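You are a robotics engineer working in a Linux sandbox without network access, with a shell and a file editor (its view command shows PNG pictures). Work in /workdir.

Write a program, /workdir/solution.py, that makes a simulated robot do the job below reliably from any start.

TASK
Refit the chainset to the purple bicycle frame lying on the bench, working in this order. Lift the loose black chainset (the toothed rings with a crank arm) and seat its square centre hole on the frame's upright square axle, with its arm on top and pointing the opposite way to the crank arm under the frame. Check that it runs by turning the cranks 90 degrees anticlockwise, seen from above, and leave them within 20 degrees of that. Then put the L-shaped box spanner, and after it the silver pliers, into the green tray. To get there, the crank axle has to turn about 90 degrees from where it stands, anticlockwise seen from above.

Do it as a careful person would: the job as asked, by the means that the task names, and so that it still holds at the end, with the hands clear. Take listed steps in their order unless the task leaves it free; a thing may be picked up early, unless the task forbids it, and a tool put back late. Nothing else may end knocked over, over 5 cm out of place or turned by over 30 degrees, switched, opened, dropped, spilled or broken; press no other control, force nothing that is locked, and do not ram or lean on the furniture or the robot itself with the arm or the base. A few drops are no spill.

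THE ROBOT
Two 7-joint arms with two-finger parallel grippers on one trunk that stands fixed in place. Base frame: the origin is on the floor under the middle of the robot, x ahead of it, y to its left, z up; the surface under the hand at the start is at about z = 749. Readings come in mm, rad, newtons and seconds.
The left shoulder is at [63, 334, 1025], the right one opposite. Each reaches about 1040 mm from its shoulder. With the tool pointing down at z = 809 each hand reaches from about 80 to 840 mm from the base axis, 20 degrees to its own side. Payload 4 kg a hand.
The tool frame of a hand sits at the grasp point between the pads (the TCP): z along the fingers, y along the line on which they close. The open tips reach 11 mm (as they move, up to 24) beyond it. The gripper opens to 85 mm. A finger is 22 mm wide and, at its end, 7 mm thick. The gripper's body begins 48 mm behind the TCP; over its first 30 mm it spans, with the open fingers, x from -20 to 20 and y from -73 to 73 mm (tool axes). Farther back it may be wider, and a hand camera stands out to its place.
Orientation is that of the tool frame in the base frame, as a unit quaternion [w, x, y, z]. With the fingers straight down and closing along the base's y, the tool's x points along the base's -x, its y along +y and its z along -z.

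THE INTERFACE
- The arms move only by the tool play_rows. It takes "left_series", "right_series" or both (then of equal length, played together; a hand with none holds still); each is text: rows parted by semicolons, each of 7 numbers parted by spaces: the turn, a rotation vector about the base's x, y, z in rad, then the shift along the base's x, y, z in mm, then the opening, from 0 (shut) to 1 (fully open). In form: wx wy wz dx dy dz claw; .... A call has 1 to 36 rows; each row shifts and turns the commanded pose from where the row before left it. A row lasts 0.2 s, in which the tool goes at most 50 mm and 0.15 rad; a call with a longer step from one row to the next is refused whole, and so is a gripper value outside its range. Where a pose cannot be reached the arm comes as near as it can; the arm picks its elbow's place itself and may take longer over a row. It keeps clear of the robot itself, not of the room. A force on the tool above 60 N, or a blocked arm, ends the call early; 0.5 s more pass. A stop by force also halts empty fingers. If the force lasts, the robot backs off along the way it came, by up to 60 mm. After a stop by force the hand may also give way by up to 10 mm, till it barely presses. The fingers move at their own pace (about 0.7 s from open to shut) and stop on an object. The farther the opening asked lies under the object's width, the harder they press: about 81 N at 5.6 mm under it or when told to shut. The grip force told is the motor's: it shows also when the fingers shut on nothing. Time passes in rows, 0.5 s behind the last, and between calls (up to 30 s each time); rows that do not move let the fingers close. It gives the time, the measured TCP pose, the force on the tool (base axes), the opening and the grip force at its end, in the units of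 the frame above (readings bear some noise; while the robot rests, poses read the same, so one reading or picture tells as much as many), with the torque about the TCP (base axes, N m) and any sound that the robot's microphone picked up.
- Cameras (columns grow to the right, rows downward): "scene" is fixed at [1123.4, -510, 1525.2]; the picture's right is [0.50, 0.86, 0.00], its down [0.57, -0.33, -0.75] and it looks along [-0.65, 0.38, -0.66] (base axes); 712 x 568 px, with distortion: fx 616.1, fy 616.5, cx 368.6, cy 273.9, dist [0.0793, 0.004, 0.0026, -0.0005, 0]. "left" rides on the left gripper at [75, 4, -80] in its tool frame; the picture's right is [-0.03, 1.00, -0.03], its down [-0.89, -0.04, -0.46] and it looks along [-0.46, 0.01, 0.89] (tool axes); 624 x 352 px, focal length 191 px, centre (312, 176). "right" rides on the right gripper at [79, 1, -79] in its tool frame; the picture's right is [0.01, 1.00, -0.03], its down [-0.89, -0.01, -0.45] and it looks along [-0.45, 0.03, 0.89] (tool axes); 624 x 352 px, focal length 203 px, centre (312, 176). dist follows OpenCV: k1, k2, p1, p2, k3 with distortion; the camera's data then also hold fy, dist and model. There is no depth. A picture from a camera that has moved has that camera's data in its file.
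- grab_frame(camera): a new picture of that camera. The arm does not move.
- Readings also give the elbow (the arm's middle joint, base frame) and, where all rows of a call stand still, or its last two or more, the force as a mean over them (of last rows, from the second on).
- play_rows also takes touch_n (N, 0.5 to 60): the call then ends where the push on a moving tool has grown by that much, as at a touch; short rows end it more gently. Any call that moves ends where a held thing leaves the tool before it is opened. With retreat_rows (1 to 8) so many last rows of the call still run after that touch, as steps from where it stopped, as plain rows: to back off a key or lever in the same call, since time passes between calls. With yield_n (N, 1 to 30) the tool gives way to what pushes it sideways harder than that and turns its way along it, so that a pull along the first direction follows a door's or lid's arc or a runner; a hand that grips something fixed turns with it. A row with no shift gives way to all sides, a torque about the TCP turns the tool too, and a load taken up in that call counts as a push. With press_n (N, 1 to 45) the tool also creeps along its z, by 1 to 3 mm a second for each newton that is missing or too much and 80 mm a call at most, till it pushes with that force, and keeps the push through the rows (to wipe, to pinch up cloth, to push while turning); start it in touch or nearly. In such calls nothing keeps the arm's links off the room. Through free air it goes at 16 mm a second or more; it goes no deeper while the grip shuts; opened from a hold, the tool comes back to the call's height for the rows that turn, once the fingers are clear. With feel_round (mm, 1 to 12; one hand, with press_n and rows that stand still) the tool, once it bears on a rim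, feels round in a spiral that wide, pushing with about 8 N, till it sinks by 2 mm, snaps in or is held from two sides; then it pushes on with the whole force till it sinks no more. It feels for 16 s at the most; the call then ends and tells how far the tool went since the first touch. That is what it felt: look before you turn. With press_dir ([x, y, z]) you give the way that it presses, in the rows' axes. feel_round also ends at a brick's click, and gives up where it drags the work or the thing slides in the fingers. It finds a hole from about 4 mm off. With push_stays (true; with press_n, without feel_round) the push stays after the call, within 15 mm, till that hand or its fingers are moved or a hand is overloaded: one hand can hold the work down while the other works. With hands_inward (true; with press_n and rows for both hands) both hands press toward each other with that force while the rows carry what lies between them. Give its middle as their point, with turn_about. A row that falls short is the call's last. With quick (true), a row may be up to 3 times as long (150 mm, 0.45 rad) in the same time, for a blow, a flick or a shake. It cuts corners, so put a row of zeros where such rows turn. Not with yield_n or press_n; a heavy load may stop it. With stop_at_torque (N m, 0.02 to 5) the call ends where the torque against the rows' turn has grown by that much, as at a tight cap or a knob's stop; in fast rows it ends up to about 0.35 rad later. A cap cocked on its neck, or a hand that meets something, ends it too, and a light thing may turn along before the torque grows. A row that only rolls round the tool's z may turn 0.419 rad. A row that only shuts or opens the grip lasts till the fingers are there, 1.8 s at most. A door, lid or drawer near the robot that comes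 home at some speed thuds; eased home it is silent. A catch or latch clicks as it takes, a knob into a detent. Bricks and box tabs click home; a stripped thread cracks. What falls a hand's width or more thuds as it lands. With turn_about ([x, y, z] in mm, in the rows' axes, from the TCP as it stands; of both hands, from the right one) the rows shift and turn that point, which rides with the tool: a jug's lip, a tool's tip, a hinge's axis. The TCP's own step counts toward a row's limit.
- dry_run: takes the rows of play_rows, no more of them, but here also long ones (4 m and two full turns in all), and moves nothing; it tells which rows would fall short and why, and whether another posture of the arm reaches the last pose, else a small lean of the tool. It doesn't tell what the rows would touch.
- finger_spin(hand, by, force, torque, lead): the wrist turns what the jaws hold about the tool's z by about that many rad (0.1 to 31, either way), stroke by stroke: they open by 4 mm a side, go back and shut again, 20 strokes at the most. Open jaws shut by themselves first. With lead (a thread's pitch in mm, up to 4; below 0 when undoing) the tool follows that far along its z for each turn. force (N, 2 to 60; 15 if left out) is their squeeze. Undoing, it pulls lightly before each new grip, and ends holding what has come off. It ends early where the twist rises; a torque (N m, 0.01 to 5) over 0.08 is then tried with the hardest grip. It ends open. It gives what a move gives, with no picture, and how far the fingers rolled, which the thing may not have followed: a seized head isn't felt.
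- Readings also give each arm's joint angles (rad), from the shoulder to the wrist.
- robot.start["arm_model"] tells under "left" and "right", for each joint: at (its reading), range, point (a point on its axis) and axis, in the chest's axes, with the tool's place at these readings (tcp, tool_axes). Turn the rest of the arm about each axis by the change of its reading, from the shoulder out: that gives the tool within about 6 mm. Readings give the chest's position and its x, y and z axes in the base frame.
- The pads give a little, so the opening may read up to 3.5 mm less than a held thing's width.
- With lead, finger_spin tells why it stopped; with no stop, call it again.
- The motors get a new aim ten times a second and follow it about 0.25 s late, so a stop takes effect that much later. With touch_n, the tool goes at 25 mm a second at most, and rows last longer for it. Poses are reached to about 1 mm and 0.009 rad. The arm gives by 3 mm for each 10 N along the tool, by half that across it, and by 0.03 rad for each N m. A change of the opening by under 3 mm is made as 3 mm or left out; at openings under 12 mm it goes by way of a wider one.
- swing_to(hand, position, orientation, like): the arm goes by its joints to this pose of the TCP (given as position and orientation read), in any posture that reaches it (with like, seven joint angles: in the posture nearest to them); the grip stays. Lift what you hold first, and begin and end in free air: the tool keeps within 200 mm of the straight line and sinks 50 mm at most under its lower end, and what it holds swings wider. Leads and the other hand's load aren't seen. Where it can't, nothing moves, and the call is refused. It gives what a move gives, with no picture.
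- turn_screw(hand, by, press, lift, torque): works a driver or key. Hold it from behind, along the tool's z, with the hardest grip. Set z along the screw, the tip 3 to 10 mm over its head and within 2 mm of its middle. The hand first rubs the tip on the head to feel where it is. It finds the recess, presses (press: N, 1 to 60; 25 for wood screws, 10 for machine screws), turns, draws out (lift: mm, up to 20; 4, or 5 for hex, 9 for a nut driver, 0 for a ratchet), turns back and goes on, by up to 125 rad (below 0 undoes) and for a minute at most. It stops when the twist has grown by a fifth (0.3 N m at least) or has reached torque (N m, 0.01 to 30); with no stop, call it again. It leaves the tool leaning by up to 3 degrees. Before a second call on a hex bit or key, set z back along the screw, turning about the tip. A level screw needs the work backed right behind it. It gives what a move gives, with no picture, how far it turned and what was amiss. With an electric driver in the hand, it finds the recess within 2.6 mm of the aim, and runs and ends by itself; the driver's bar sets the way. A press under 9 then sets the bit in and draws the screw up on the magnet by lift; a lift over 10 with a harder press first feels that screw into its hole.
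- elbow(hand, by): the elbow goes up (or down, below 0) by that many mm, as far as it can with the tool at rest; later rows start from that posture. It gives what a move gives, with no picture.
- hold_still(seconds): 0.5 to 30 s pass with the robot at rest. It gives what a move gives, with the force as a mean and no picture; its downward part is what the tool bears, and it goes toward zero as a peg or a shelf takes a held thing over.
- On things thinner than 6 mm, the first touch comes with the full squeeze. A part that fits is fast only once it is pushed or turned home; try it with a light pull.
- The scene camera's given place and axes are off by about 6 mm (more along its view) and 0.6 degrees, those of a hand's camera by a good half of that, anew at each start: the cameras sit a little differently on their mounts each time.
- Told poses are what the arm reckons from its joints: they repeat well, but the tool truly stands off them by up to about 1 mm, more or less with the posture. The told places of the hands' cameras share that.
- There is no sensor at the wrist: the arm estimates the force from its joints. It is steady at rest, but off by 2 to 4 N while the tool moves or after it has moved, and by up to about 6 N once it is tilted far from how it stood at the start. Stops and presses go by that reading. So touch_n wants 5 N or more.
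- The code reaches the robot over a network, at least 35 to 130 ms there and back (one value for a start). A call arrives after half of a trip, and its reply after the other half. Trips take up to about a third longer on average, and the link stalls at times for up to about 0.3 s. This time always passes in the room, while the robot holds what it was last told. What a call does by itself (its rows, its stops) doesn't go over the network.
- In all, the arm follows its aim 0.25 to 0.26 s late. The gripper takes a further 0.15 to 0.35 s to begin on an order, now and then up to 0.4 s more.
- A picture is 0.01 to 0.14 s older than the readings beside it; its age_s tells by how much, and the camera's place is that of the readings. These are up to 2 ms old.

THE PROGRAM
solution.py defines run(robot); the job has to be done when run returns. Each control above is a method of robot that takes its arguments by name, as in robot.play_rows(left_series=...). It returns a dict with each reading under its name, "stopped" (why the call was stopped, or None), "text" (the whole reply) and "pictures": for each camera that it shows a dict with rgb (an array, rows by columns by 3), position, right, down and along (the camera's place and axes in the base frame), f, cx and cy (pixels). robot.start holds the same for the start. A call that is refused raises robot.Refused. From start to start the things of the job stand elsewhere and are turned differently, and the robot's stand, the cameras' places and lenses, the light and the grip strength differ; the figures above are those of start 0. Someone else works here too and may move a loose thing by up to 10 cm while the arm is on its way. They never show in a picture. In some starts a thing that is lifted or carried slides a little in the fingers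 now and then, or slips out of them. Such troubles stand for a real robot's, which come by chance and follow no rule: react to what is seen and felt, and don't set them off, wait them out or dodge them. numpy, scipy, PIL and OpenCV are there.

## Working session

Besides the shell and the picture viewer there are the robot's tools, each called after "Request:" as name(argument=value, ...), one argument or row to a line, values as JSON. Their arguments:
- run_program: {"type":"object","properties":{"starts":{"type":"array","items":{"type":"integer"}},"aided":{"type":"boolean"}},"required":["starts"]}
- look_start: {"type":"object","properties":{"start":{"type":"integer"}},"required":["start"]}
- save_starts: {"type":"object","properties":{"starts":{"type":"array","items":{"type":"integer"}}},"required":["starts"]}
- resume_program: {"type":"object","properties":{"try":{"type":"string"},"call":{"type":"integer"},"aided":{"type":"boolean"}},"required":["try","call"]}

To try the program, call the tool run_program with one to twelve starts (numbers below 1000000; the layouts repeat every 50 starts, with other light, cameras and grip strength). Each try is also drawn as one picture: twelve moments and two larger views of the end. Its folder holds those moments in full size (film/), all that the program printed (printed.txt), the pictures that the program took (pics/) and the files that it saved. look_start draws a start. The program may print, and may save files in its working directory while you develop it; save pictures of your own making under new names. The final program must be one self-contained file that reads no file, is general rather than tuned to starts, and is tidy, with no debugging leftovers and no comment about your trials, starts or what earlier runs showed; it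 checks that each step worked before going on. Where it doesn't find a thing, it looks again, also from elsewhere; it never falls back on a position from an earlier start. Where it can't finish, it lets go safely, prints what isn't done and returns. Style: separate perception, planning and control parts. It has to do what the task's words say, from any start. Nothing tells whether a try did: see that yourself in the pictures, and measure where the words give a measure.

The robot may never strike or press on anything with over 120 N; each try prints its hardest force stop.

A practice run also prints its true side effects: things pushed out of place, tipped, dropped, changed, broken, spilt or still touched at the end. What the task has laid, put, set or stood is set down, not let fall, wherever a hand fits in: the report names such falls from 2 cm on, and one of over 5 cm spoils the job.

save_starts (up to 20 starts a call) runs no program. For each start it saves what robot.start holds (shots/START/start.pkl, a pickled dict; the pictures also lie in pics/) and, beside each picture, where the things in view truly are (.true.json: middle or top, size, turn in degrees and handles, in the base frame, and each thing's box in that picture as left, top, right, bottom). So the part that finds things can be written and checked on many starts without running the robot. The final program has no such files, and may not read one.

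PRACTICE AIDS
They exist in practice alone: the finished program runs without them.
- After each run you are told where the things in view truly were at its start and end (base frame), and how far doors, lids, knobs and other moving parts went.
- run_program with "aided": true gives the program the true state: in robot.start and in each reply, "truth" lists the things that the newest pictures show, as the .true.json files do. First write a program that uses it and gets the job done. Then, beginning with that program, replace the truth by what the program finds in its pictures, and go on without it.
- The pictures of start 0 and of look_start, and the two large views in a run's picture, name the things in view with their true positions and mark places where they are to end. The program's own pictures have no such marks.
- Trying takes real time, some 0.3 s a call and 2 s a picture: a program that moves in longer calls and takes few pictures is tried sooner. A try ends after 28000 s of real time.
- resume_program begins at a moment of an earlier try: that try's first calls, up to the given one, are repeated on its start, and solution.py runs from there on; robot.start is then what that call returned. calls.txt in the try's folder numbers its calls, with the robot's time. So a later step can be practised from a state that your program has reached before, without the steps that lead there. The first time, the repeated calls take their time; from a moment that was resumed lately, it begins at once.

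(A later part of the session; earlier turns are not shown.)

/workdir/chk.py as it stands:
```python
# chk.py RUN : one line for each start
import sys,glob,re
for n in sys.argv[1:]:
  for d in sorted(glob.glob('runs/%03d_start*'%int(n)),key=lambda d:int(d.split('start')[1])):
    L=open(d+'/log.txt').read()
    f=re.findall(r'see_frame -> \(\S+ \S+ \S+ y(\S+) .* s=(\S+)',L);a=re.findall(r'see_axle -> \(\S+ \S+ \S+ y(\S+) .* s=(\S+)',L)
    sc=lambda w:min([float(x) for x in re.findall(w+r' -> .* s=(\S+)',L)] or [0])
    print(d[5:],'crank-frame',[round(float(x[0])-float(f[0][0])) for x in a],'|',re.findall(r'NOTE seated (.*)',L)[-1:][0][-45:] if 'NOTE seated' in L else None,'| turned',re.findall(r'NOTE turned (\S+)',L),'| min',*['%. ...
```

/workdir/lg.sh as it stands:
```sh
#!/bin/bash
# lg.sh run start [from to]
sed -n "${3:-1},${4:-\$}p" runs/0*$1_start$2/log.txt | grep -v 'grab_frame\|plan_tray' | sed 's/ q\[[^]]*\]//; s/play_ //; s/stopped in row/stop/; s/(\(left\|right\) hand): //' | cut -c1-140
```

Request:
run_program(
  starts=[100,102,104,105,106,107,108,112,114,116,117,123],
)

```text
start 100: the program ran to its end; ended at 218 s after 101 calls; force stops 0; side effects: none; picture: runs/031_start100/film.png
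truly, at the start (base frame, mm): crank axle middle [692.0, 42.0, 816.0], turned to -0.4 degrees (shut 0.0, open 360.0); box spanner middle [356.0, -220.0, 762.0], turned -94.0 degrees; tool tray middle [400.0, 300.0, 769.0], turned 100.0 degrees; pliers middle [551.0, -436.0, 754.0], turned 141.0 degrees; crank bolt middle [512.0, 17.0, 761.0], turned -86.0 degrees; chainset middle [628.0, -167.0, 823.0], turned -75.0 degrees; swing arm middle [699.0, 324.0, 852.0], turned to -0.0 degrees (shut 0.0, open 4.0); duct tape middle [646.0, -235.0, 773.0], turned -75.0 degrees
truly, at the end (base frame, mm): crank axle middle [733.0, 84.0, 816.0], turned to 92.0 degrees (shut 0.0, open 360.0); box spanner middle [392.0, 286.0, 766.0], turned -80.0 degrees; tool tray middle [400.0, 300.0, 769.0], turned 100.0 degrees; pliers middle [435.0, 266.0, 758.0], turned -167.0 degrees; derailleur cage middle [486.0, 576.0, 875.0], turned to -0.0 degrees (shut 0.0, open 70.0); pedal middle [525.0, -699.0, 760.0], turned 0.0 degrees; spare pedal middle [368.0, -665.0, 760.0], turned -1.0 degrees; swing arm middle [699.0, 324.0, 852.0], turned to -0.0 degrees (shut 0.0, open 4.0); pedal platform middle [526.0, -754.0, 760.0], turned to 0.0 degrees (shut 0.0, open 360.0); spare pedal platform middle [367.0, -721.0, 760.0], turned to 0.0 degrees (shut 0.0, open 360.0)
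truly, parts that move: crank axle turns from 0 (shut) to 360 (open) degrees: -0.4 at the start, -0.4 to 92.1 on the way, 92 at the end; swing arm turns from 0 (shut) to 4 (open) degrees: -0 at the start, -0 to -0 on the way, -0 at the end; pliers handle turns from -6 (shut) to 32 (open) degrees: -0 at the start, -6 to -0 on the way, -5.9 at the end; pedal platform turns from 0 (shut) to 360 (open) degrees: 0 at the start, 0 to 0 on the way, 0 at the end; spare pedal platform turns from 0 (shut) to 360 (open) degrees: 0 at the start, 0 to 0 on the way, 0 at the end; derailleur cage turns from 0 (shut) to 70 (open) degrees: -0 at the start, -0 to -0 on the way, -0 at the end; ninth length of chain turns from -100 (shut) to 100 (open) degrees: -0 at the start, -0 to -0 on the way, -0 at the end; tenth length of chain turns from -100 (shut) to 100 (open) degrees: -0 at the start, -0 to -0 on the way, -0 at the end
Done: getting the arms ready
Done: seating the chainset
Done: turning the cranks
Done: putting the box spanner into the tray
Done: putting the pliers into the tray

start 102: the program ran to its end; ended at 237 s after 112 calls; force stops 0; side effects: none; picture: runs/031_start102/film.png
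truly, at the start (base frame, mm): crank axle middle [733.0, -5.0, 825.0], turned to 4.5 degrees (shut 0.0, open 360.0); box spanner middle [369.0, -251.0, 770.0], turned -99.0 degrees; tool tray middle [486.0, 380.0, 778.0], turned -103.0 degrees; pliers middle [458.0, -446.0, 763.0], turned -4.0 degrees; crank bolt middle [541.0, -27.0, 769.0], turned -98.0 degrees; chainset middle [645.0, -234.0, 831.0], turned -79.0 degrees; pliers handle middle [455.0, -438.0, 763.0], turned to -0.0 degrees (shut -6.0, open 32.0); duct tape middle [651.0, -310.0, 782.0], turned -84.0 degrees; swing arm middle [765.0, 275.0, 861.0], turned to -0.0 degrees (shut 0.0, open 4.0)
truly, at the end (base frame, mm): crank axle middle [773.0, 36.0, 825.0], turned to 97.4 degrees (shut 0.0, open 360.0); box spanner middle [473.0, 375.0, 774.0], turned -103.0 degrees; tool tray middle [486.0, 380.0, 778.0], turned -103.0 degrees; pliers middle [501.0, 336.0, 767.0], turned -12.0 degrees; derailleur cage middle [578.0, 547.0, 883.0], turned to -0.0 degrees (shut 0.0, open 70.0); pedal middle [431.0, -665.0, 769.0], turned 50.0 degrees; pedal platform middle [473.0, -700.0, 769.0], turned to 0.0 degrees (shut 0.0, open 360.0); spare pedal middle [345.0, -626.0, 769.0], turned -49.0 degrees; grease brush middle [553.0, -727.0, 764.0], turned -70.0 degrees; pliers handle middle [501.0, 343.0, 767.0], turned to -6.0 degrees (shut -6.0, open 32.0); spare pedal platform middle [303.0, -663.0, 769.0], turned to 0.0 degrees (shut 0.0, open 360.0)
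truly, parts that move: crank axle turns from 0 (shut) to 360 (open) degrees: 4.5 at the start, 4.5 to 97.4 on the way, 97.4 at the end; pliers handle turns from -6 (shut) to 32 (open) degrees: -0 at the start, -6 to -0 on the way, -6 at the end; swing arm turns from 0 (shut) to 4 (open) degrees: -0 at the start, -0 to -0 on the way, -0 at the end; pedal platform turns from 0 (shut) to 360 (open) degrees: 0 at the start, 0 to 0 on the way, 0 at the end; spare pedal platform turns from 0 (shut) to 360 (open) degrees: 0 at the start, 0 to 0 on the way, 0 at the end; derailleur cage turns from 0 (shut) to 70 (open) degrees: -0 at the start, -0 to -0 on the way, -0 at the end; ninth length of chain turns from -100 (shut) to 100 (open) degrees: -0 at the start, -0 to -0 on the way, -0 at the end; tenth length of chain turns from -100 (shut) to 100 (open) degrees: -0 at the start, -0 to -0 on the way, -0 at the end
Done: getting the arms ready
Done: seating the chainset
Done: turning the cranks
Done: putting the box spanner into the tray
Done: putting the pliers into the tray

start 104: the program ran to its end; ended at 234 s after 114 calls; force stops 0; side effects: none; picture: runs/031_start104/film.png
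truly, at the start (base frame, mm): crank axle middle [720.0, 37.0, 823.0], turned to 4.5 degrees (shut 0.0, open 360.0); box spanner middle [382.0, -243.0, 768.0], turned -95.0 degrees; tool tray middle [566.0, 245.0, 775.0], turned 178.0 degrees; pliers middle [490.0, -522.0, 760.0], turned 40.0 degrees; chainset middle [651.0, -169.0, 829.0], turned -78.0 degrees
truly, at the end (base frame, mm): crank axle middle [758.0, 81.0, 823.0], turned to 97.1 degrees (shut 0.0, open 360.0); box spanner middle [552.0, 198.0, 772.0], turned -169.0 degrees; tool tray middle [566.0, 245.0, 775.0], turned 178.0 degrees; pliers middle [528.0, 271.0, 764.0], turned -90.0 degrees; spare pedal middle [396.0, -658.0, 766.0], turned -40.0 degrees; pedal middle [526.0, -717.0, 766.0], turned -4.0 degrees; spare pedal platform middle [360.0, -701.0, 766.0], turned to 0.0 degrees (shut 0.0, open 360.0); grease brush middle [626.0, -709.0, 761.0], turned -47.0 degrees; pedal platform middle [522.0, -772.0, 766.0], turned to 0.0 degrees (shut 0.0, open 360.0); swing arm middle [731.0, 318.0, 859.0], turned to -0.0 degrees (shut 0.0, open 4.0)
truly, parts that move: crank axle turns from 0 (shut) to 360 (open) degrees: 4.5 at the start, 4.4 to 97.1 on the way, 97.1 at the end; pliers handle turns from -6 (shut) to 32 (open) degrees: -0 at the start, -6 to -0 on the way, -6 at the end; spare pedal platform turns from 0 (shut) to 360 (open) degrees: 0 at the start, 0 to 0 on the way, 0 at the end; pedal platform turns from 0 (shut) to 360 (open) degrees: 0 at the start, 0 to 0 on the way, 0 at the end; swing arm turns from 0 (shut) to 4 (open) degrees: -0 at the start, -0 to -0 on the way, -0 at the end; derailleur cage turns from 0 (shut) to 70 (open) degrees: -0 at the start, -0 to -0 on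 the way, -0 at the end; ninth length of chain turns from -100 (shut) to 100 (open) degrees: -0 at the start, -0 to -0 on the way, -0 at the end; tenth length of chain turns from -100 (shut) to 100 (open) degrees: -0 at the start, -0 to -0 on the way, -0 at the end
Done: getting the arms ready
Done: seating the chainset
Done: turning the cranks
Done: putting the box spanner into the tray
Done: putting the pliers into the tray

start 105: the program ran to its end; ended at 254 s after 131 calls; force stops 0; side effects: none; picture: runs/031_start105/film.png
truly, at the start (base frame, mm): crank axle middle [731.0, 103.0, 810.0], turned to 4.3 degrees (shut 0.0, open 360.0); box spanner middle [401.0, -187.0, 755.0], turned -92.0 degrees; tool tray middle [483.0, 295.0, 762.0], turned -87.0 degrees; pliers middle [625.0, -337.0, 747.0], turned -43.0 degrees; crank bolt middle [547.0, 42.0, 754.0], turned -86.0 degrees
truly, at the end (base frame, mm): crank axle middle [766.0, 150.0, 810.0], turned to 98.4 degrees (shut 0.0, open 360.0); box spanner middle [474.0, 286.0, 759.0], turned -87.0 degrees; tool tray middle [483.0, 295.0, 762.0], turned -87.0 degrees; pliers middle [511.0, 259.0, 751.0], turned -180.0 degrees; spare pedal middle [457.0, -598.0, 753.0], turned -44.0 degrees; pedal middle [574.0, -617.0, 753.0], turned 7.0 degrees; spare pedal platform middle [419.0, -638.0, 753.0], turned to 0.0 degrees (shut 0.0, open 360.0); swing arm middle [726.0, 385.0, 845.0], turned to -0.0 degrees (shut 0.0, open 4.0); pedal platform middle [580.0, -672.0, 753.0], turned to 0.0 degrees (shut 0.0, open 360.0); grease brush middle [671.0, -637.0, 748.0], turned -93.0 degrees
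truly, parts that move: crank axle turns from 0 (shut) to 360 (open) degrees: 4.3 at the start, 4.3 to 98.4 on the way, 98.4 at the end; spare pedal platform turns from 0 (shut) to 360 (open) degrees: 0 at the start, 0 to 0 on the way, 0 at the end; pedal platform turns from 0 (shut) to 360 (open) degrees: 0 at the start, 0 to 0 on the way, 0 at the end; swing arm turns from 0 (shut) to 4 (open) degrees: -0 at the start, -0 to -0 on the way, -0 at the end; pliers handle turns from -6 (shut) to 32 (open) degrees: -0 at the start, -6 to -0 on the way, -6 at the end; eighth length of chain turns from -100 (shut) to 100 (open) degrees: 0 at the start, 0 to 0 on the way, 0 at the end; ninth length of chain turns from -100 (shut) to 100 (open) degrees: -0 at the start, -0 to -0 on the way, -0 at the end; thirteenth length of chain turns from -100 (shut) to 100 (open) degrees: -0 at the start, -0 to -0 on the way, -0 at the end
Done: getting the arms ready
Done: seating the chainset
Done: turning the cranks
Done: putting the box spanner into the tray
Setback: the right arm stopped: stopped in row 14 (right hand): the held thing left the tool; the commanded pose is now the measured one
Done: putting the pliers into the tray

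start 106: the program ran to its end; ended at 305 s after 149 calls; force stops 0; side effects: none; picture: runs/031_start106/film.png
truly, at the start (base frame, mm): crank axle middle [702.0, 100.0, 829.0], turned to 4.5 degrees (shut 0.0, open 360.0); box spanner middle [365.0, -181.0, 772.0], turned -94.0 degrees; tool tray middle [600.0, 267.0, 779.0], turned -134.0 degrees; pliers middle [502.0, -356.0, 764.0], turned 122.0 degrees; crank bolt middle [516.0, 42.0, 771.0], turned -90.0 degrees; chainset middle [640.0, -137.0, 833.0], turned -99.0 degrees; duct tape middle [628.0, -207.0, 783.0], turned -99.0 degrees; pliers handle middle [497.0, -363.0, 764.0], turned to -0.0 degrees (shut -6.0, open 32.0); swing arm middle [707.0, 382.0, 866.0], turned to -0.0 degrees (shut 0.0, open 4.0)
truly, at the end (base frame, mm): crank axle middle [739.0, 145.0, 829.0], turned to 96.2 degrees (shut 0.0, open 360.0); box spanner middle [540.0, 278.0, 776.0], turned 57.0 degrees; tool tray middle [601.0, 267.0, 779.0], turned -134.0 degrees; pliers middle [550.0, 264.0, 790.0], turned 145.0 degrees; derailleur cage middle [495.0, 635.0, 891.0], turned to -0.0 degrees (shut 0.0, open 70.0); pedal middle [482.0, -572.0, 770.0], turned -28.0 degrees; pedal platform middle [456.0, -621.0, 770.0], turned to 0.0 degrees (shut 0.0, open 360.0); swing arm middle [707.0, 382.0, 866.0], turned to -0.0 degrees (shut 0.0, open 4.0); spare pedal middle [395.0, -638.0, 770.0], turned -4.0 degrees; spare pedal platform middle [391.0, -693.0, 770.0], turned to 0.0 degrees (shut 0.0, open 360.0); grease brush middle [631.0, -701.0, 765.0], turned -109.0 degrees
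truly, parts that move: crank axle turns from 0 (shut) to 360 (open) degrees: 4.5 at the start, 4.5 to 96.2 on the way, 96.2 at the end; pliers handle turns from -6 (shut) to 32 (open) degrees: -0 at the start, -6 to -0 on the way, -5.9 at the end; swing arm turns from 0 (shut) to 4 (open) degrees: -0 at the start, -0 to -0 on the way, -0 at the end; pedal platform turns from 0 (shut) to 360 (open) degrees: 0 at the start, 0 to 0 on the way, 0 at the end; spare pedal platform turns from 0 (shut) to 360 (open) degrees: 0 at the start, 0 to 0 on the way, 0 at the end; derailleur cage turns from 0 (shut) to 70 (open) degrees: -0 at the start, -0 to -0 on the way, -0 at the end; ninth length of chain turns from -100 (shut) to 100 (open) degrees: -0 at the start, -0 to -0 on the way, -0 at the end; tenth length of chain turns from -100 (shut) to 100 (open) degrees: -0 at the start, -0 to -0 on the way, -0 at the end
Done: getting the arms ready
Done: seating the chainset
Done: turning the cranks
Setback: the left arm stopped: stopped in row 5 (left hand): the held thing left the tool; the commanded pose is now the measured one
Done: putting the box spanner into the tray
Setback: the left arm stopped: stopped in row 13 (left hand): the held thing left the tool; the commanded pose is now the measured one
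Done: putting the pliers into the tray

start 107: the program ran to its end; ended at 187 s after 93 calls; force stops 0; side effects: none; picture: runs/031_start107/film.png
truly, at the start (base frame, mm): crank axle middle [727.0, 89.0, 825.0], turned to 4.3 degrees (shut 0.0, open 360.0); box spanner middle [391.0, -194.0, 770.0], turned -94.0 degrees; tool tray middle [579.0, 295.0, 777.0], turned -61.0 degrees; pliers middle [543.0, -80.0, 762.0], turned 119.0 degrees; crank bolt middle [542.0, 35.0, 769.0], turned -94.0 degrees; chainset middle [665.0, -116.0, 831.0], turned -103.0 degrees; pliers handle middle [538.0, -88.0, 762.0], turned to -0.0 degrees (shut -6.0, open 32.0); swing arm middle [728.0, 371.0, 860.0], turned to -0.0 degrees (shut 0.0, open 4.0); duct tape middle [650.0, -184.0, 781.0], turned -107.0 degrees
truly, at the end (base frame, mm): crank axle middle [763.0, 135.0, 824.0], turned to 97.5 degrees (shut 0.0, open 360.0); box spanner middle [595.0, 352.0, 774.0], turned -49.0 degrees; tool tray middle [579.0, 295.0, 777.0], turned -61.0 degrees; pliers middle [577.0, 260.0, 766.0], turned 31.0 degrees; derailleur cage middle [513.0, 621.0, 883.0], turned to -0.0 degrees (shut 0.0, open 70.0); pedal middle [519.0, -659.0, 768.0], turned 50.0 degrees; pedal platform middle [562.0, -695.0, 768.0], turned to 0.0 degrees (shut 0.0, open 360.0); spare pedal middle [384.0, -654.0, 768.0], turned -41.0 degrees; swing arm middle [728.0, 371.0, 860.0], turned to -0.0 degrees (shut 0.0, open 4.0); spare pedal platform middle [348.0, -696.0, 768.0], turned to 0.0 degrees (shut 0.0, open 360.0); grease brush middle [672.0, -663.0, 763.0], turned -55.0 degrees
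truly, parts that move: crank axle turns from 0 (shut) to 360 (open) degrees: 4.3 at the start, 4.3 to 97.5 on the way, 97.5 at the end; pliers handle turns from -6 (shut) to 32 (open) degrees: -0 at the start, -6 to -0 on the way, -6 at the end; swing arm turns from 0 (shut) to 4 (open) degrees: -0 at the start, -0 to -0 on the way, -0 at the end; pedal platform turns from 0 (shut) to 360 (open) degrees: 0 at the start, 0 to 0 on the way, 0 at the end; spare pedal platform turns from 0 (shut) to 360 (open) degrees: 0 at the start, 0 to 0 on the way, 0 at the end; eighth length of chain turns from -100 (shut) to 100 (open) degrees: 0 at the start, 0 to 0 on the way, 0 at the end; seventh length of chain turns from -100 (shut) to 100 (open) degrees: 0 at the start, 0 to 0 on the way, 0 at the end; ninth length of chain turns from -100 (shut) to 100 (open) degrees: -0 at the start, -0 to -0 on the way, -0 at the end
Done: getting the arms ready
Done: seating the chainset
Done: turning the cranks
Done: putting the box spanner into the tray
Done: putting the pliers into the tray

start 108: the program ran to its end; ended at 294 s after 152 calls; force stops 0; side effects: none; picture: runs/031_start108/film.png
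truly, at the start (base frame, mm): crank axle middle [651.0, 152.0, 810.0], turned to 4.5 degrees (shut 0.0, open 360.0); box spanner middle [345.0, -162.0, 755.0], turned -88.0 degrees; tool tray middle [453.0, 320.0, 762.0], turned -22.0 degrees; pliers middle [571.0, -370.0, 747.0], turned 164.0 degrees; chainset middle [620.0, -105.0, 816.0], turned -72.0 degrees; duct tape middle [633.0, -163.0, 766.0], turned -71.0 degrees; crank bolt middle [469.0, 75.0, 754.0], turned -80.0 degrees; swing arm middle [626.0, 433.0, 846.0], turned to -0.0 degrees (shut 0.0, open 4.0); pliers handle middle [572.0, -379.0, 748.0], turned to -0.0 degrees (shut -6.0, open 32.0)
truly, at the end (base frame, mm): crank axle middle [683.0, 201.0, 810.0], turned to 97.6 degrees (shut 0.0, open 360.0); box spanner middle [417.0, 328.0, 759.0], turned -22.0 degrees; tool tray middle [453.0, 320.0, 762.0], turned -22.0 degrees; pliers middle [458.0, 344.0, 751.0], turned -110.0 degrees; derailleur cage middle [388.0, 662.0, 868.0], turned to -0.0 degrees (shut 0.0, open 70.0); swing arm middle [626.0, 433.0, 846.0], turned to -0.0 degrees (shut 0.0, open 4.0); pedal middle [481.0, -568.0, 753.0], turned 65.0 degrees; pedal platform middle [531.0, -592.0, 753.0], turned to 0.0 degrees (shut 0.0, open 360.0); spare pedal middle [393.0, -611.0, 753.0], turned 3.0 degrees; spare pedal platform middle [396.0, -666.0, 753.0], turned to 0.0 degrees (shut 0.0, open 360.0); grease brush middle [654.0, -588.0, 748.0], turned -72.0 degrees
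truly, parts that move: crank axle turns from 0 (shut) to 360 (open) degrees: 4.5 at the start, 4.5 to 97.6 on the way, 97.6 at the end; swing arm turns from 0 (shut) to 4 (open) degrees: -0 at the start, -0 to -0 on the way, -0 at the end; pliers handle turns from -6 (shut) to 32 (open) degrees: -0 at the start, -6 to -0 on the way, -6 at the end; pedal platform turns from 0 (shut) to 360 (open) degrees: 0 at the start, 0 to 0 on the way, 0 at the end; spare pedal platform turns from 0 (shut) to 360 (open) degrees: 0 at the start, 0 to 0 on the way, 0 at the end; eighth length of chain turns from -100 (shut) to 100 (open) degrees: 0 at the start, 0 to 0 on the way, 0 at the end; seventh length of chain turns from -100 (shut) to 100 (open) degrees: 0 at the start, 0 to 0 on the way, 0 at the end; sixth length of chain turns from -100 (shut) to 100 (open) degrees: -0 at the start, -0 to -0 on the way, -0 at the end
Done: getting the arms ready
Done: seating the chainset
Done: turning the cranks
Done: putting the box spanner into the tray
Setback: the right arm stopped: stopped in row 4 (right hand): the held thing left the tool; the commanded pose is now the measured one
Setback: the right arm stopped: stopped in row 10 (right hand): the held thing left the tool; the commanded pose is now the measured one
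Done: putting the pliers into the tray

start 112: the program ran to its end; ended at 306 s after 153 calls; force stops 0; side effects: none; picture: runs/031_start112/film.png
truly, at the start (base frame, mm): crank axle middle [712.0, -10.0, 815.0], turned to 4.5 degrees (shut 0.0, open 360.0); box spanner middle [346.0, -254.0, 760.0], turned -100.0 degrees; tool tray middle [575.0, 233.0, 768.0], turned -45.0 degrees; pliers middle [528.0, -457.0, 753.0], turned -110.0 degrees; crank bolt middle [503.0, -31.0, 759.0], turned -97.0 degrees; chainset middle [595.0, -229.0, 821.0], turned -96.0 degrees; swing arm middle [745.0, 270.0, 851.0], turned to -0.0 degrees (shut 0.0, open 4.0); duct tape middle [591.0, -290.0, 772.0], turned -102.0 degrees
truly, at the end (base frame, mm): crank axle middle [753.0, 32.0, 815.0], turned to 98.1 degrees (shut 0.0, open 360.0); box spanner middle [566.0, 257.0, 764.0], turned 136.0 degrees; tool tray middle [575.0, 233.0, 768.0], turned -45.0 degrees; pliers middle [521.0, 258.0, 757.0], turned -132.0 degrees; spare pedal middle [343.0, -669.0, 759.0], turned -4.0 degrees; pedal middle [465.0, -760.0, 759.0], turned 8.0 degrees; grease brush middle [556.0, -759.0, 754.0], turned -42.0 degrees
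truly, parts that move: crank axle turns from 0 (shut) to 360 (open) degrees: 4.5 at the start, 4.5 to 98.1 on the way, 98.1 at the end; swing arm turns from 0 (shut) to 4 (open) degrees: -0 at the start, -0 to -0 on the way, -0 at the end; pliers handle turns from -6 (shut) to 32 (open) degrees: -0 at the start, -6 to -0 on the way, -6 at the end; derailleur cage turns from 0 (shut) to 70 (open) degrees: -0 at the start, -0 to -0 on the way, -0 at the end; ninth length of chain turns from -100 (shut) to 100 (open) degrees: -0 at the start, -0 to -0 on the way, -0 at the end; eighth length of chain turns from -100 (shut) to 100 (open) degrees: 0 at the start, 0 to 0 on the way, 0 at the end; tenth length of chain turns from -100 (shut) to 100 (open) degrees: -0 at the start, -0 to -0 on the way, -0 at the end; seventh length of chain turns from -100 (shut) to 100 (open) degrees: 0 at the start, 0 to 0 on the way, 0 at the end
Done: getting the arms ready
Done: seating the chainset
Done: turning the cranks
Setback: the left arm stopped: stopped in row 4 (left hand): the held thing left the tool; the commanded pose is now the measured one
Done: putting the box spanner into the tray
Setback: the left arm stopped: stopped in row 6 (left hand): the held thing left the tool; the commanded pose is now the measured one
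Done: putting the pliers into the tray

start 114: the program ran to its end; ended at 259 s after 117 calls; force stops 0; side effects: none; picture: runs/031_start114/film.png
truly, at the start (base frame, mm): crank axle middle [738.0, 50.0, 818.0], turned to 4.5 degrees (shut 0.0, open 360.0); box spanner middle [388.0, -216.0, 763.0], turned -96.0 degrees; tool tray middle [520.0, 165.0, 771.0], turned 4.0 degrees; pliers middle [464.0, -480.0, 756.0], turned 115.0 degrees; crank bolt middle [533.0, 20.0, 762.0], turned -94.0 degrees; chainset middle [657.0, -179.0, 824.0], turned -98.0 degrees
truly, at the end (base frame, mm): crank axle middle [776.0, 94.0, 818.0], turned to 98.6 degrees (shut 0.0, open 360.0); box spanner middle [486.0, 210.0, 767.0], turned 173.0 degrees; tool tray middle [520.0, 165.0, 771.0], turned 4.0 degrees; pliers middle [467.0, 132.0, 760.0], turned -82.0 degrees; derailleur cage middle [554.0, 593.0, 877.0], turned to -0.0 degrees (shut 0.0, open 70.0); pedal middle [547.0, -646.0, 762.0], turned -31.0 degrees; spare pedal middle [449.0, -666.0, 762.0], turned -50.0 degrees; pedal platform middle [518.0, -694.0, 762.0], turned to 0.0 degrees (shut 0.0, open 360.0); spare pedal platform middle [406.0, -702.0, 762.0], turned to 0.0 degrees (shut 0.0, open 360.0); grease brush middle [646.0, -676.0, 757.0], turned -48.0 degrees
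truly, parts that move: crank axle turns from 0 (shut) to 360 (open) degrees: 4.5 at the start, 4.5 to 98.6 on the way, 98.6 at the end; pliers handle turns from -6 (shut) to 32 (open) degrees: -0 at the start, -6 to -0 on the way, -6 at the end; pedal platform turns from 0 (shut) to 360 (open) degrees: 0 at the start, 0 to 0 on the way, 0 at the end; spare pedal platform turns from 0 (shut) to 360 (open) degrees: 0 at the start, 0 to 0 on the way, 0 at the end; swing arm turns from 0 (shut) to 4 (open) degrees: -0 at the start, -0 to -0 on the way, -0 at the end; derailleur cage turns from 0 (shut) to 70 (open) degrees: -0 at the start, -0 to -0 on the way, -0 at the end; ninth length of chain turns from -100 (shut) to 100 (open) degrees: -0 at the start, -0 to -0 on the way, -0 at the end; tenth length of chain turns from -100 (shut) to 100 (open) degrees: -0 at the start, -0 to -0 on the way, -0 at the end
Done: getting the arms ready
Done: seating the chainset
Done: turning the cranks
Setback: the right arm stopped: stopped in row 11 (right hand): the held thing left the tool; the commanded pose is now the measured one
Done: putting the box spanner into the tray
Done: putting the pliers into the tray

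start 116: the program ran to its end; ended at 240 s after 122 calls; force stops 0; side effects: none; picture: runs/031_start116/film.png
truly, at the start (base frame, mm): crank axle middle [685.0, 73.0, 824.0], turned to 0.0 degrees (shut 0.0, open 360.0); box spanner middle [340.0, -194.0, 769.0], turned -96.0 degrees; tool tray middle [536.0, 273.0, 776.0], turned -17.0 degrees; pliers middle [412.0, -502.0, 761.0], turned 27.0 degrees; crank bolt middle [494.0, 19.0, 768.0], turned -87.0 degrees; chainset middle [602.0, -172.0, 830.0], turned -78.0 degrees; duct tape middle [613.0, -236.0, 780.0], turned -82.0 degrees; swing arm middle [704.0, 354.0, 859.0], turned to -0.0 degrees (shut 0.0, open 4.0)
truly, at the end (base frame, mm): crank axle middle [727.0, 113.0, 823.0], turned to 92.3 degrees (shut 0.0, open 360.0); box spanner middle [513.0, 233.0, 773.0], turned 175.0 degrees; tool tray middle [536.0, 273.0, 776.0], turned -17.0 degrees; pliers middle [499.0, 318.0, 765.0], turned 77.0 degrees; pedal middle [424.0, -684.0, 767.0], turned 53.0 degrees; swing arm middle [704.0, 354.0, 859.0], turned to -0.0 degrees (shut 0.0, open 4.0); pedal platform middle [468.0, -717.0, 767.0], turned to 0.0 degrees (shut 0.0, open 360.0); spare pedal middle [362.0, -683.0, 767.0], turned -2.0 degrees; grease brush middle [621.0, -696.0, 762.0], turned -71.0 degrees; spare pedal platform middle [361.0, -738.0, 767.0], turned to 0.0 degrees (shut 0.0, open 360.0)
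truly, parts that move: crank axle turns from 0 (shut) to 360 (open) degrees: 0 at the start, -0.3 to 92.3 on the way, 92.3 at the end; swing arm turns from 0 (shut) to 4 (open) degrees: -0 at the start, -0 to -0 on the way, -0 at the end; pliers handle turns from -6 (shut) to 32 (open) degrees: -0 at the start, -6 to -0 on the way, -6 at the end; pedal platform turns from 0 (shut) to 360 (open) degrees: 0 at the start, 0 to 0 on the way, 0 at the end; spare pedal platform turns from 0 (shut) to 360 (open) degrees: 0 at the start, 0 to 0 on the way, 0 at the end; ninth length of chain turns from -100 (shut) to 100 (open) degrees: -0 at the start, -0 to -0 on the way, -0 at the end; tenth length of chain turns from -100 (shut) to 100 (open) degrees: -0 at the start, -0 to -0 on the way, -0 at the end; eighth length of chain turns from -100 (shut) to 100 (open) degrees: 0 at the start, 0 to 0 on the way, 0 at the end
Done: getting the arms ready
Done: seating the chainset
Done: turning the cranks
Done: putting the box spanner into the tray
Done: putting the pliers into the tray

start 117: the program ran to its end; ended at 260 s after 115 calls; force stops 0; side effects: none; picture: runs/031_start117/film.png
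truly, at the start (base frame, mm): crank axle middle [732.0, 117.0, 818.0], turned to 5.3 degrees (shut 0.0, open 360.0); box spanner middle [409.0, -169.0, 763.0], turned -90.0 degrees; tool tray middle [485.0, 289.0, 771.0], turned 28.0 degrees; pliers middle [674.0, -310.0, 756.0], turned 70.0 degrees; crank bolt middle [526.0, 73.0, 762.0], turned -85.0 degrees
truly, at the end (base frame, mm): crank axle middle [764.0, 165.0, 818.0], turned to 98.0 degrees (shut 0.0, open 360.0); box spanner middle [501.0, 246.0, 767.0], turned -141.0 degrees; tool tray middle [485.0, 289.0, 771.0], turned 28.0 degrees; pliers middle [431.0, 278.0, 760.0], turned 136.0 degrees; derailleur cage middle [482.0, 633.0, 876.0], turned to -0.0 degrees (shut 0.0, open 70.0); pedal middle [560.0, -568.0, 762.0], turned 35.0 degrees; spare pedal middle [492.0, -637.0, 762.0], turned 3.0 degrees; swing arm middle [714.0, 398.0, 854.0], turned to -0.0 degrees (shut 0.0, open 4.0); pedal platform middle [592.0, -614.0, 762.0], turned to 0.0 degrees (shut 0.0, open 360.0); spare pedal platform middle [495.0, -693.0, 762.0], turned to 0.0 degrees (shut 0.0, open 360.0)
truly, parts that move: crank axle turns from 0 (shut) to 360 (open) degrees: 5.3 at the start, 5.3 to 98 on the way, 98 at the end; pedal platform turns from 0 (shut) to 360 (open) degrees: 0 at the start, 0 to 0 on the way, 0 at the end; spare pedal platform turns from 0 (shut) to 360 (open) degrees: 0 at the start, 0 to 0 on the way, 0 at the end; swing arm turns from 0 (shut) to 4 (open) degrees: -0 at the start, -0 to -0 on the way, -0 at the end; pliers handle turns from -6 (shut) to 32 (open) degrees: -0 at the start, -6 to -0 on the way, -6 at the end; eighth length of chain turns from -100 (shut) to 100 (open) degrees: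 0 at the start, 0 to 0 on the way, 0 at the end; seventh length of chain turns from -100 (shut) to 100 (open) degrees: 0 at the start, 0 to 0 on the way, 0 at the end; sixth length of chain turns from -100 (shut) to 100 (open) degrees: -0 at the start, -0 to -0 on the way, -0 at the end
Done: getting the arms ready
Done: seating the chainset
Done: turning the cranks
Setback: the left arm stopped: stopped in row 7 (left hand): the held thing left the tool; the commanded pose is now the measured one
Done: putting the box spanner into the tray
Done: putting the pliers into the tray

start 123: the program ran to its end; ended at 204 s after 98 calls; force stops 0; side effects: none; picture: runs/031_start123/film.png
truly, at the start (base frame, mm): crank axle middle [663.0, -49.0, 808.0], turned to 4.5 degrees (shut 0.0, open 360.0); box spanner middle [295.0, -288.0, 753.0], turned -101.0 degrees; tool tray middle [553.0, 158.0, 761.0], turned -3.0 degrees; pliers middle [353.0, -468.0, 746.0], turned -84.0 degrees; crank bolt middle [461.0, -63.0, 752.0], turned -92.0 degrees; swing arm middle [700.0, 230.0, 844.0], turned to -0.0 degrees (shut 0.0, open 4.0); chainset middle [563.0, -246.0, 814.0], turned -101.0 degrees; duct tape middle [543.0, -323.0, 765.0], turned -104.0 degrees; pliers handle middle [361.0, -464.0, 746.0], turned to -0.0 degrees (shut -6.0, open 32.0)
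truly, at the end (base frame, mm): crank axle middle [705.0, -8.0, 808.0], turned to 97.3 degrees (shut 0.0, open 360.0); box spanner middle [522.0, 112.0, 757.0], turned -171.0 degrees; tool tray middle [553.0, 158.0, 761.0], turned -3.0 degrees; pliers middle [503.0, 193.0, 750.0], turned -91.0 degrees; derailleur cage middle [519.0, 506.0, 867.0], turned to -0.0 degrees (shut 0.0, open 70.0)
truly, parts that move: crank axle turns from 0 (shut) to 360 (open) degrees: 4.5 at the start, 4.5 to 97.3 on the way, 97.3 at the end; swing arm turns from 0 (shut) to 4 (open) degrees: -0 at the start, -0 to -0 on the way, -0 at the end; pliers handle turns from -6 (shut) to 32 (open) degrees: -0 at the start, -6 to -0 on the way, -6 at the end; derailleur cage turns from 0 (shut) to 70 (open) degrees: -0 at the start, -0 to -0 on the way, -0 at the end; ninth length of chain turns from -100 (shut) to 100 (open) degrees: -0 at the start, -0 to -0 on the way, -0 at the end; tenth length of chain turns from -100 (shut) to 100 (open) degrees: -0 at the start, -0 to -0 on the way, -0 at the end; eighth length of chain turns from -100 (shut) to 100 (open) degrees: 0 at the start, 0 to 0 on the way, 0 at the end; seventh length of chain turns from -100 (shut) to 100 (open) degrees: 0 at the start, 0 to 0 on the way, 0 at the end
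Done: getting the arms ready
Done: seating the chainset
Done: turning the cranks
Done: putting the box spanner into the tray
Done: putting the pliers into the tray
```

```bash
cd /workdir && python3 chk.py 31; cat > last.py <<'E'
import cv2,glob,sys,numpy as np
f=sorted(glob.glob('runs/%03d_start%s/pics/*.png'%(int(sys.argv[1]),sys.argv[2])))
ims=[cv2.imread(f[int(i)]) for i in sys.argv[3:]]
while len(ims)%2: ims.append(ims[0]*0)
cv2.imwrite('v/a.png',np.vstack([np.hstack(ims[i:i+2]) for i in range(0,len(ims),2)]))
E
python3 last.py 31 106 -2 -1; ./lg.sh 31 106 | grep -B14 "Done: putting the box" | cut -c1-130;  tail -32 runs/031_start106/log.txt | cut -c1-140
```

```text
031_start100 crank-frame [-95] |  [ 0.3 -0.4  2.8] | turned ['91.94'] | min 0.39 0.91 0.96 0.72 0.90 0.89 0.72 0.80 | 2nd touch 0
031_start102 crank-frame [-90] | snap [ 0.3 -0.7  1. ] | turned ['91.86'] | min 0.44 0.96 0.94 0.74 0.98 0.93 0.88 0.77 | 2nd touch 0
031_start104 crank-frame [-90] |  [ 0.3 -0.8  2. ] | turned ['91.82'] | min 0.48 0.89 0.97 0.70 0.87 0.79 0.85 0.78 | 2nd touch 0
031_start105 crank-frame [-89] | snap [-0.5  0.1 -0.4] | turned ['92.30'] | min 0.46 0.95 0.97 0.78 0.99 0.83 0.75 0.87 | 2nd touch 0
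031_start106 crank-frame [-90] | snap [0.2 0.1 0.4] | turned ['91.13'] | min 0.51 0.95 0.89 0.54 0.83 0.39 0.82 0.86 | 2nd touch 1
031_start107 crank-frame [-90] | snap [-0.2 -0.4  1.8] | turned ['91.89'] | min 0.55 0.85 0.93 0.77 0.83 0.51 0.72 0.67 | 2nd touch 0
031_start108 crank-frame [-90] | snap [-0.3 -0.2  0.8] | turned ['92.20'] | min 0.58 0.97 0.97 0.85 0.93 0.71 0.70 0.86 | 2nd touch 0
031_start112 crank-frame [-90] | snap [0.2 0.5 1. ] | turned ['92.99'] | min 0.55 0.93 0.94 0.68 0.65 0.72 0.74 0.60 | 2nd touch 1
031_start114 crank-frame [-89] | snap [-0. -0.  1.] | turned ['92.71'] | min 0.48 0.98 0.96 0.81 0.64 0.83 0.81 0.80 | 2nd touch 0
031_start116 crank-frame [-95] |  [ 0.2 -0.4  2.8] | turned ['91.60'] | min 0.45 0.88 0.94 0.77 0.90 0.78 0.87 0.83 | 2nd touch 0
031_start117 crank-frame [-88] | snap [-0.6  0.2  0.7] | turned ['91.43'] | min 0.53 0.94 0.78 0.83 0.97 0.67 0.76 0.88 | 2nd touch 0
031_start123 crank-frame [-90] |  [-0.7 -0.   2.1] | turned ['92.16'] | min 0.55 0.94 0.88 0.72 0.88 0.60 0.88 0.76 | 2nd touch 0
    see_tool_closely -> (368.5 -170.9 761.7 y-97.8 t0.0) s=0.88  0.6s
81 t162 l n2  (368.4 -170.7 832.8 y-97.7 t0.1) op85.2 F[2.2, -0.6, -1.3]  
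82 t164 l n2  (368.4 -170.7 832.5 y-97.7 t0.1) op40.0 F[2.2, -0.5, -1.3]  
83 t168 l n30 {'touch_n': 6} (368.8 -170.4 782.7 y-97.7 t0.1) op40.0 F[2.4, 0.1, 0.0] stop 18 the force on t 
84 t168 l n1  (368.6 -170.4 785.7 y-97.7 t0.1) op40.0 F[0.8, -0.2, -1.2]  
85 t170 l n2  (368.7 -170.4 785.8 y-97.7 t0.1) op19.2 F[0.9, -0.2, -0.9]  
86 t178 l n34  (551.6 257.1 880.4 y57.4 t0.4) op19.2 F[0.5, -1.5, -2.9]  
    see_tray_closely -> (606.1 269.7 761.7 y46.1 t0.0) s=0.39  0.1s
88 t180 l n3  (550.4 255.5 844.8 y57.9 t0.1) op19.2 F[1.8, -0.8, -0.6]  
89 t184 l n32 {'touch_n': 8} (551.9 255.6 789.9 y58.3 t0.3) op19.2 F[2.1, -1.6, -0.5] stop 19 the force on t 
90 t185 l n2  (552.0 255.6 790.1 y58.3 t0.3) op34.8 F[1.9, -1.8, 1.4]  
91 t187 l n4  (551.1 255.0 880.3 y58.3 t0.3) op34.8 F[1.8, -0.1, 0.3]  
92 t188 l n2  (551.1 255.1 880.2 y58.3 t0.3) op85.2 F[1.8, -0.2, 0.4]  
    see_tool_closely -> (551.0 256.6 764.7 y58.9 t0.0) s=0.96  0.1s
PRINT Done: putting the box spanner into the tray
128 t261 play_ l n2  (404.4 78.2 970.8 y-118.9 t0.1) op85.2 F[1.8, -1.0, -0.9] q[10, 25, -37, 95, 16, 65, 67]  
129 t262 play_ r n2  (499.5 -559.8 1149.6 y0.5 t0.1) op85.2 F[-0.2, -0.8, 1.2] q[-30, 27, -3, 53, 2, 101, 27]  
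130 t266 play_ l n20  (540.0 329.8 1130.2 y0.2 t0.2) op85.2 F[1.9, -0.6, -0.7] q[-5, 24, -8, 61, 3, 95, -3]  
131 grab_frame {'camera': 'left'}
    see_tray -> (604.2 269.5 761.7 y45.5 t0.0) s=0.93  0.2s
132 grab_frame {'camera': 'right'}
    see_tool -> (401.9 45.7 761.7 y39.1 t0.0) s=0.82  7.3s
    plan_tray_place -> [128.03 (567.3 288.9 764.7 y57.5 t0.0)]  0.2s
    plan_tray_place -> [128.03 (567.3 288.9 764.7 y57.5 t0.0)]  0.2s
    plan_tray_place -> [inf None]  0.0s
    plan_tray_place -> [inf None]  0.0s
133 t278 play_ l n15  (403.4 46.9 847.1 y38.9 t0.4) op85.2 F[0.7, -1.0, -1.9] q[38, 32, -3, 103, 2, 45, -81]  
134 grab_frame {'camera': 'left'}
    see_tool_closely -> (392.6 48.8 761.7 y41.5 t0.0) s=0.95  0.2s
135 t279 play_ l n2  (377.8 36.0 832.2 y41.5 t0.3) op85.2 F[3.3, -0.1, -0.4] q[41, 33, -2, 106, 1, 41, -85]  
136 t281 play_ l n2  (378.1 35.9 832.4 y41.5 t0.3) op42.8 F[3.2, -0.1, -0.5] q[41, 33, -2, 106, 1, 41, -85]  
137 t285 play_ l n30 {'touch_n': 6} (376.4 35.6 781.9 y41.5 t0.4) op42.8 F[1.5, -0.7, 1.0] q[42, 38, -1, 109, 2, 33, -86] stopped in row 17 
138 t285 play_ l n1  (376.5 35.7 785.1 y41.5 t0.4) op42.8 F[2.0, 0.7, -1.0] q[42, 38, -1, 109, 2, 33, -86]  
139 t287 play_ l n2  (376.6 35.5 785.0 y41.5 t0.4) op16.8 F[2.8, 0.0, -1.3] q[42, 38, -1, 109, 2, 33, -86]  
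140 t292 play_ l n18  (556.4 271.9 880.4 y57.5 t0.1) op16.8 F[3.1, -1.3, -3.7] q[10, 35, 6, 90, -4, 55, -60]  
141 grab_frame {'camera': 'left'}
    see_tray_closely -> (602.5 271.2 761.7 y45.2 t0.0) s=0.48  0.1s
142 t293 play_ l n3  (554.6 274.5 845.3 y57.5 t0.3) op16.8 F[2.5, -0.1, -2.6] q[9, 38, 4, 92, -4, 50, -61]  
143 t296 play_ l n32 {'touch_n': 8} (554.9 274.7 811.0 y57.5 t0.3) op16.8 F[2.5, 0.0, -2.0] q[9, 41, 5, 94, -4, 45, -61] stopped in row 10 (
144 t297 play_ l n24 {'touch_n': 12} (555.0 274.7 810.9 y56.9 t0.3) op16.8 F[2.2, -1.3, -3.3] q[9, 41, 5, 94, -4, 45, -60] stopped in row 3 
145 t298 play_ l n2  (555.1 274.7 811.0 y56.9 t0.3) op32.5 F[2.3, -1.2, -0.8] q[9, 41, 5, 94, -4, 45, -60]  
146 t300 play_ l n4  (555.2 274.0 901.4 y56.9 t0.3) op32.5 F[1.5, -1.1, -0.3] q[10, 33, 5, 89, -3, 58, -61]  
147 t301 play_ l n2  (555.0 274.3 900.6 y56.9 t0.2) op85.2 F[1.6, -1.2, 0.6] q[9, 33, 5, 89, -4, 58, -60]  
148 grab_frame {'camera': 'left'}
    see_tool_closely -> (562.5 280.9 764.7 y57.2 t0.0) s=0.93  0.2s
PRINT Done: putting the pliers into the tray
149 t305 play_ l n15  (499.5 560.6 1150.1 y0.3 t0.1) op85.2 F[0.2, -1.3, -0.9] q[-27, 26, 1, 53, -1, 101, 28]  
```

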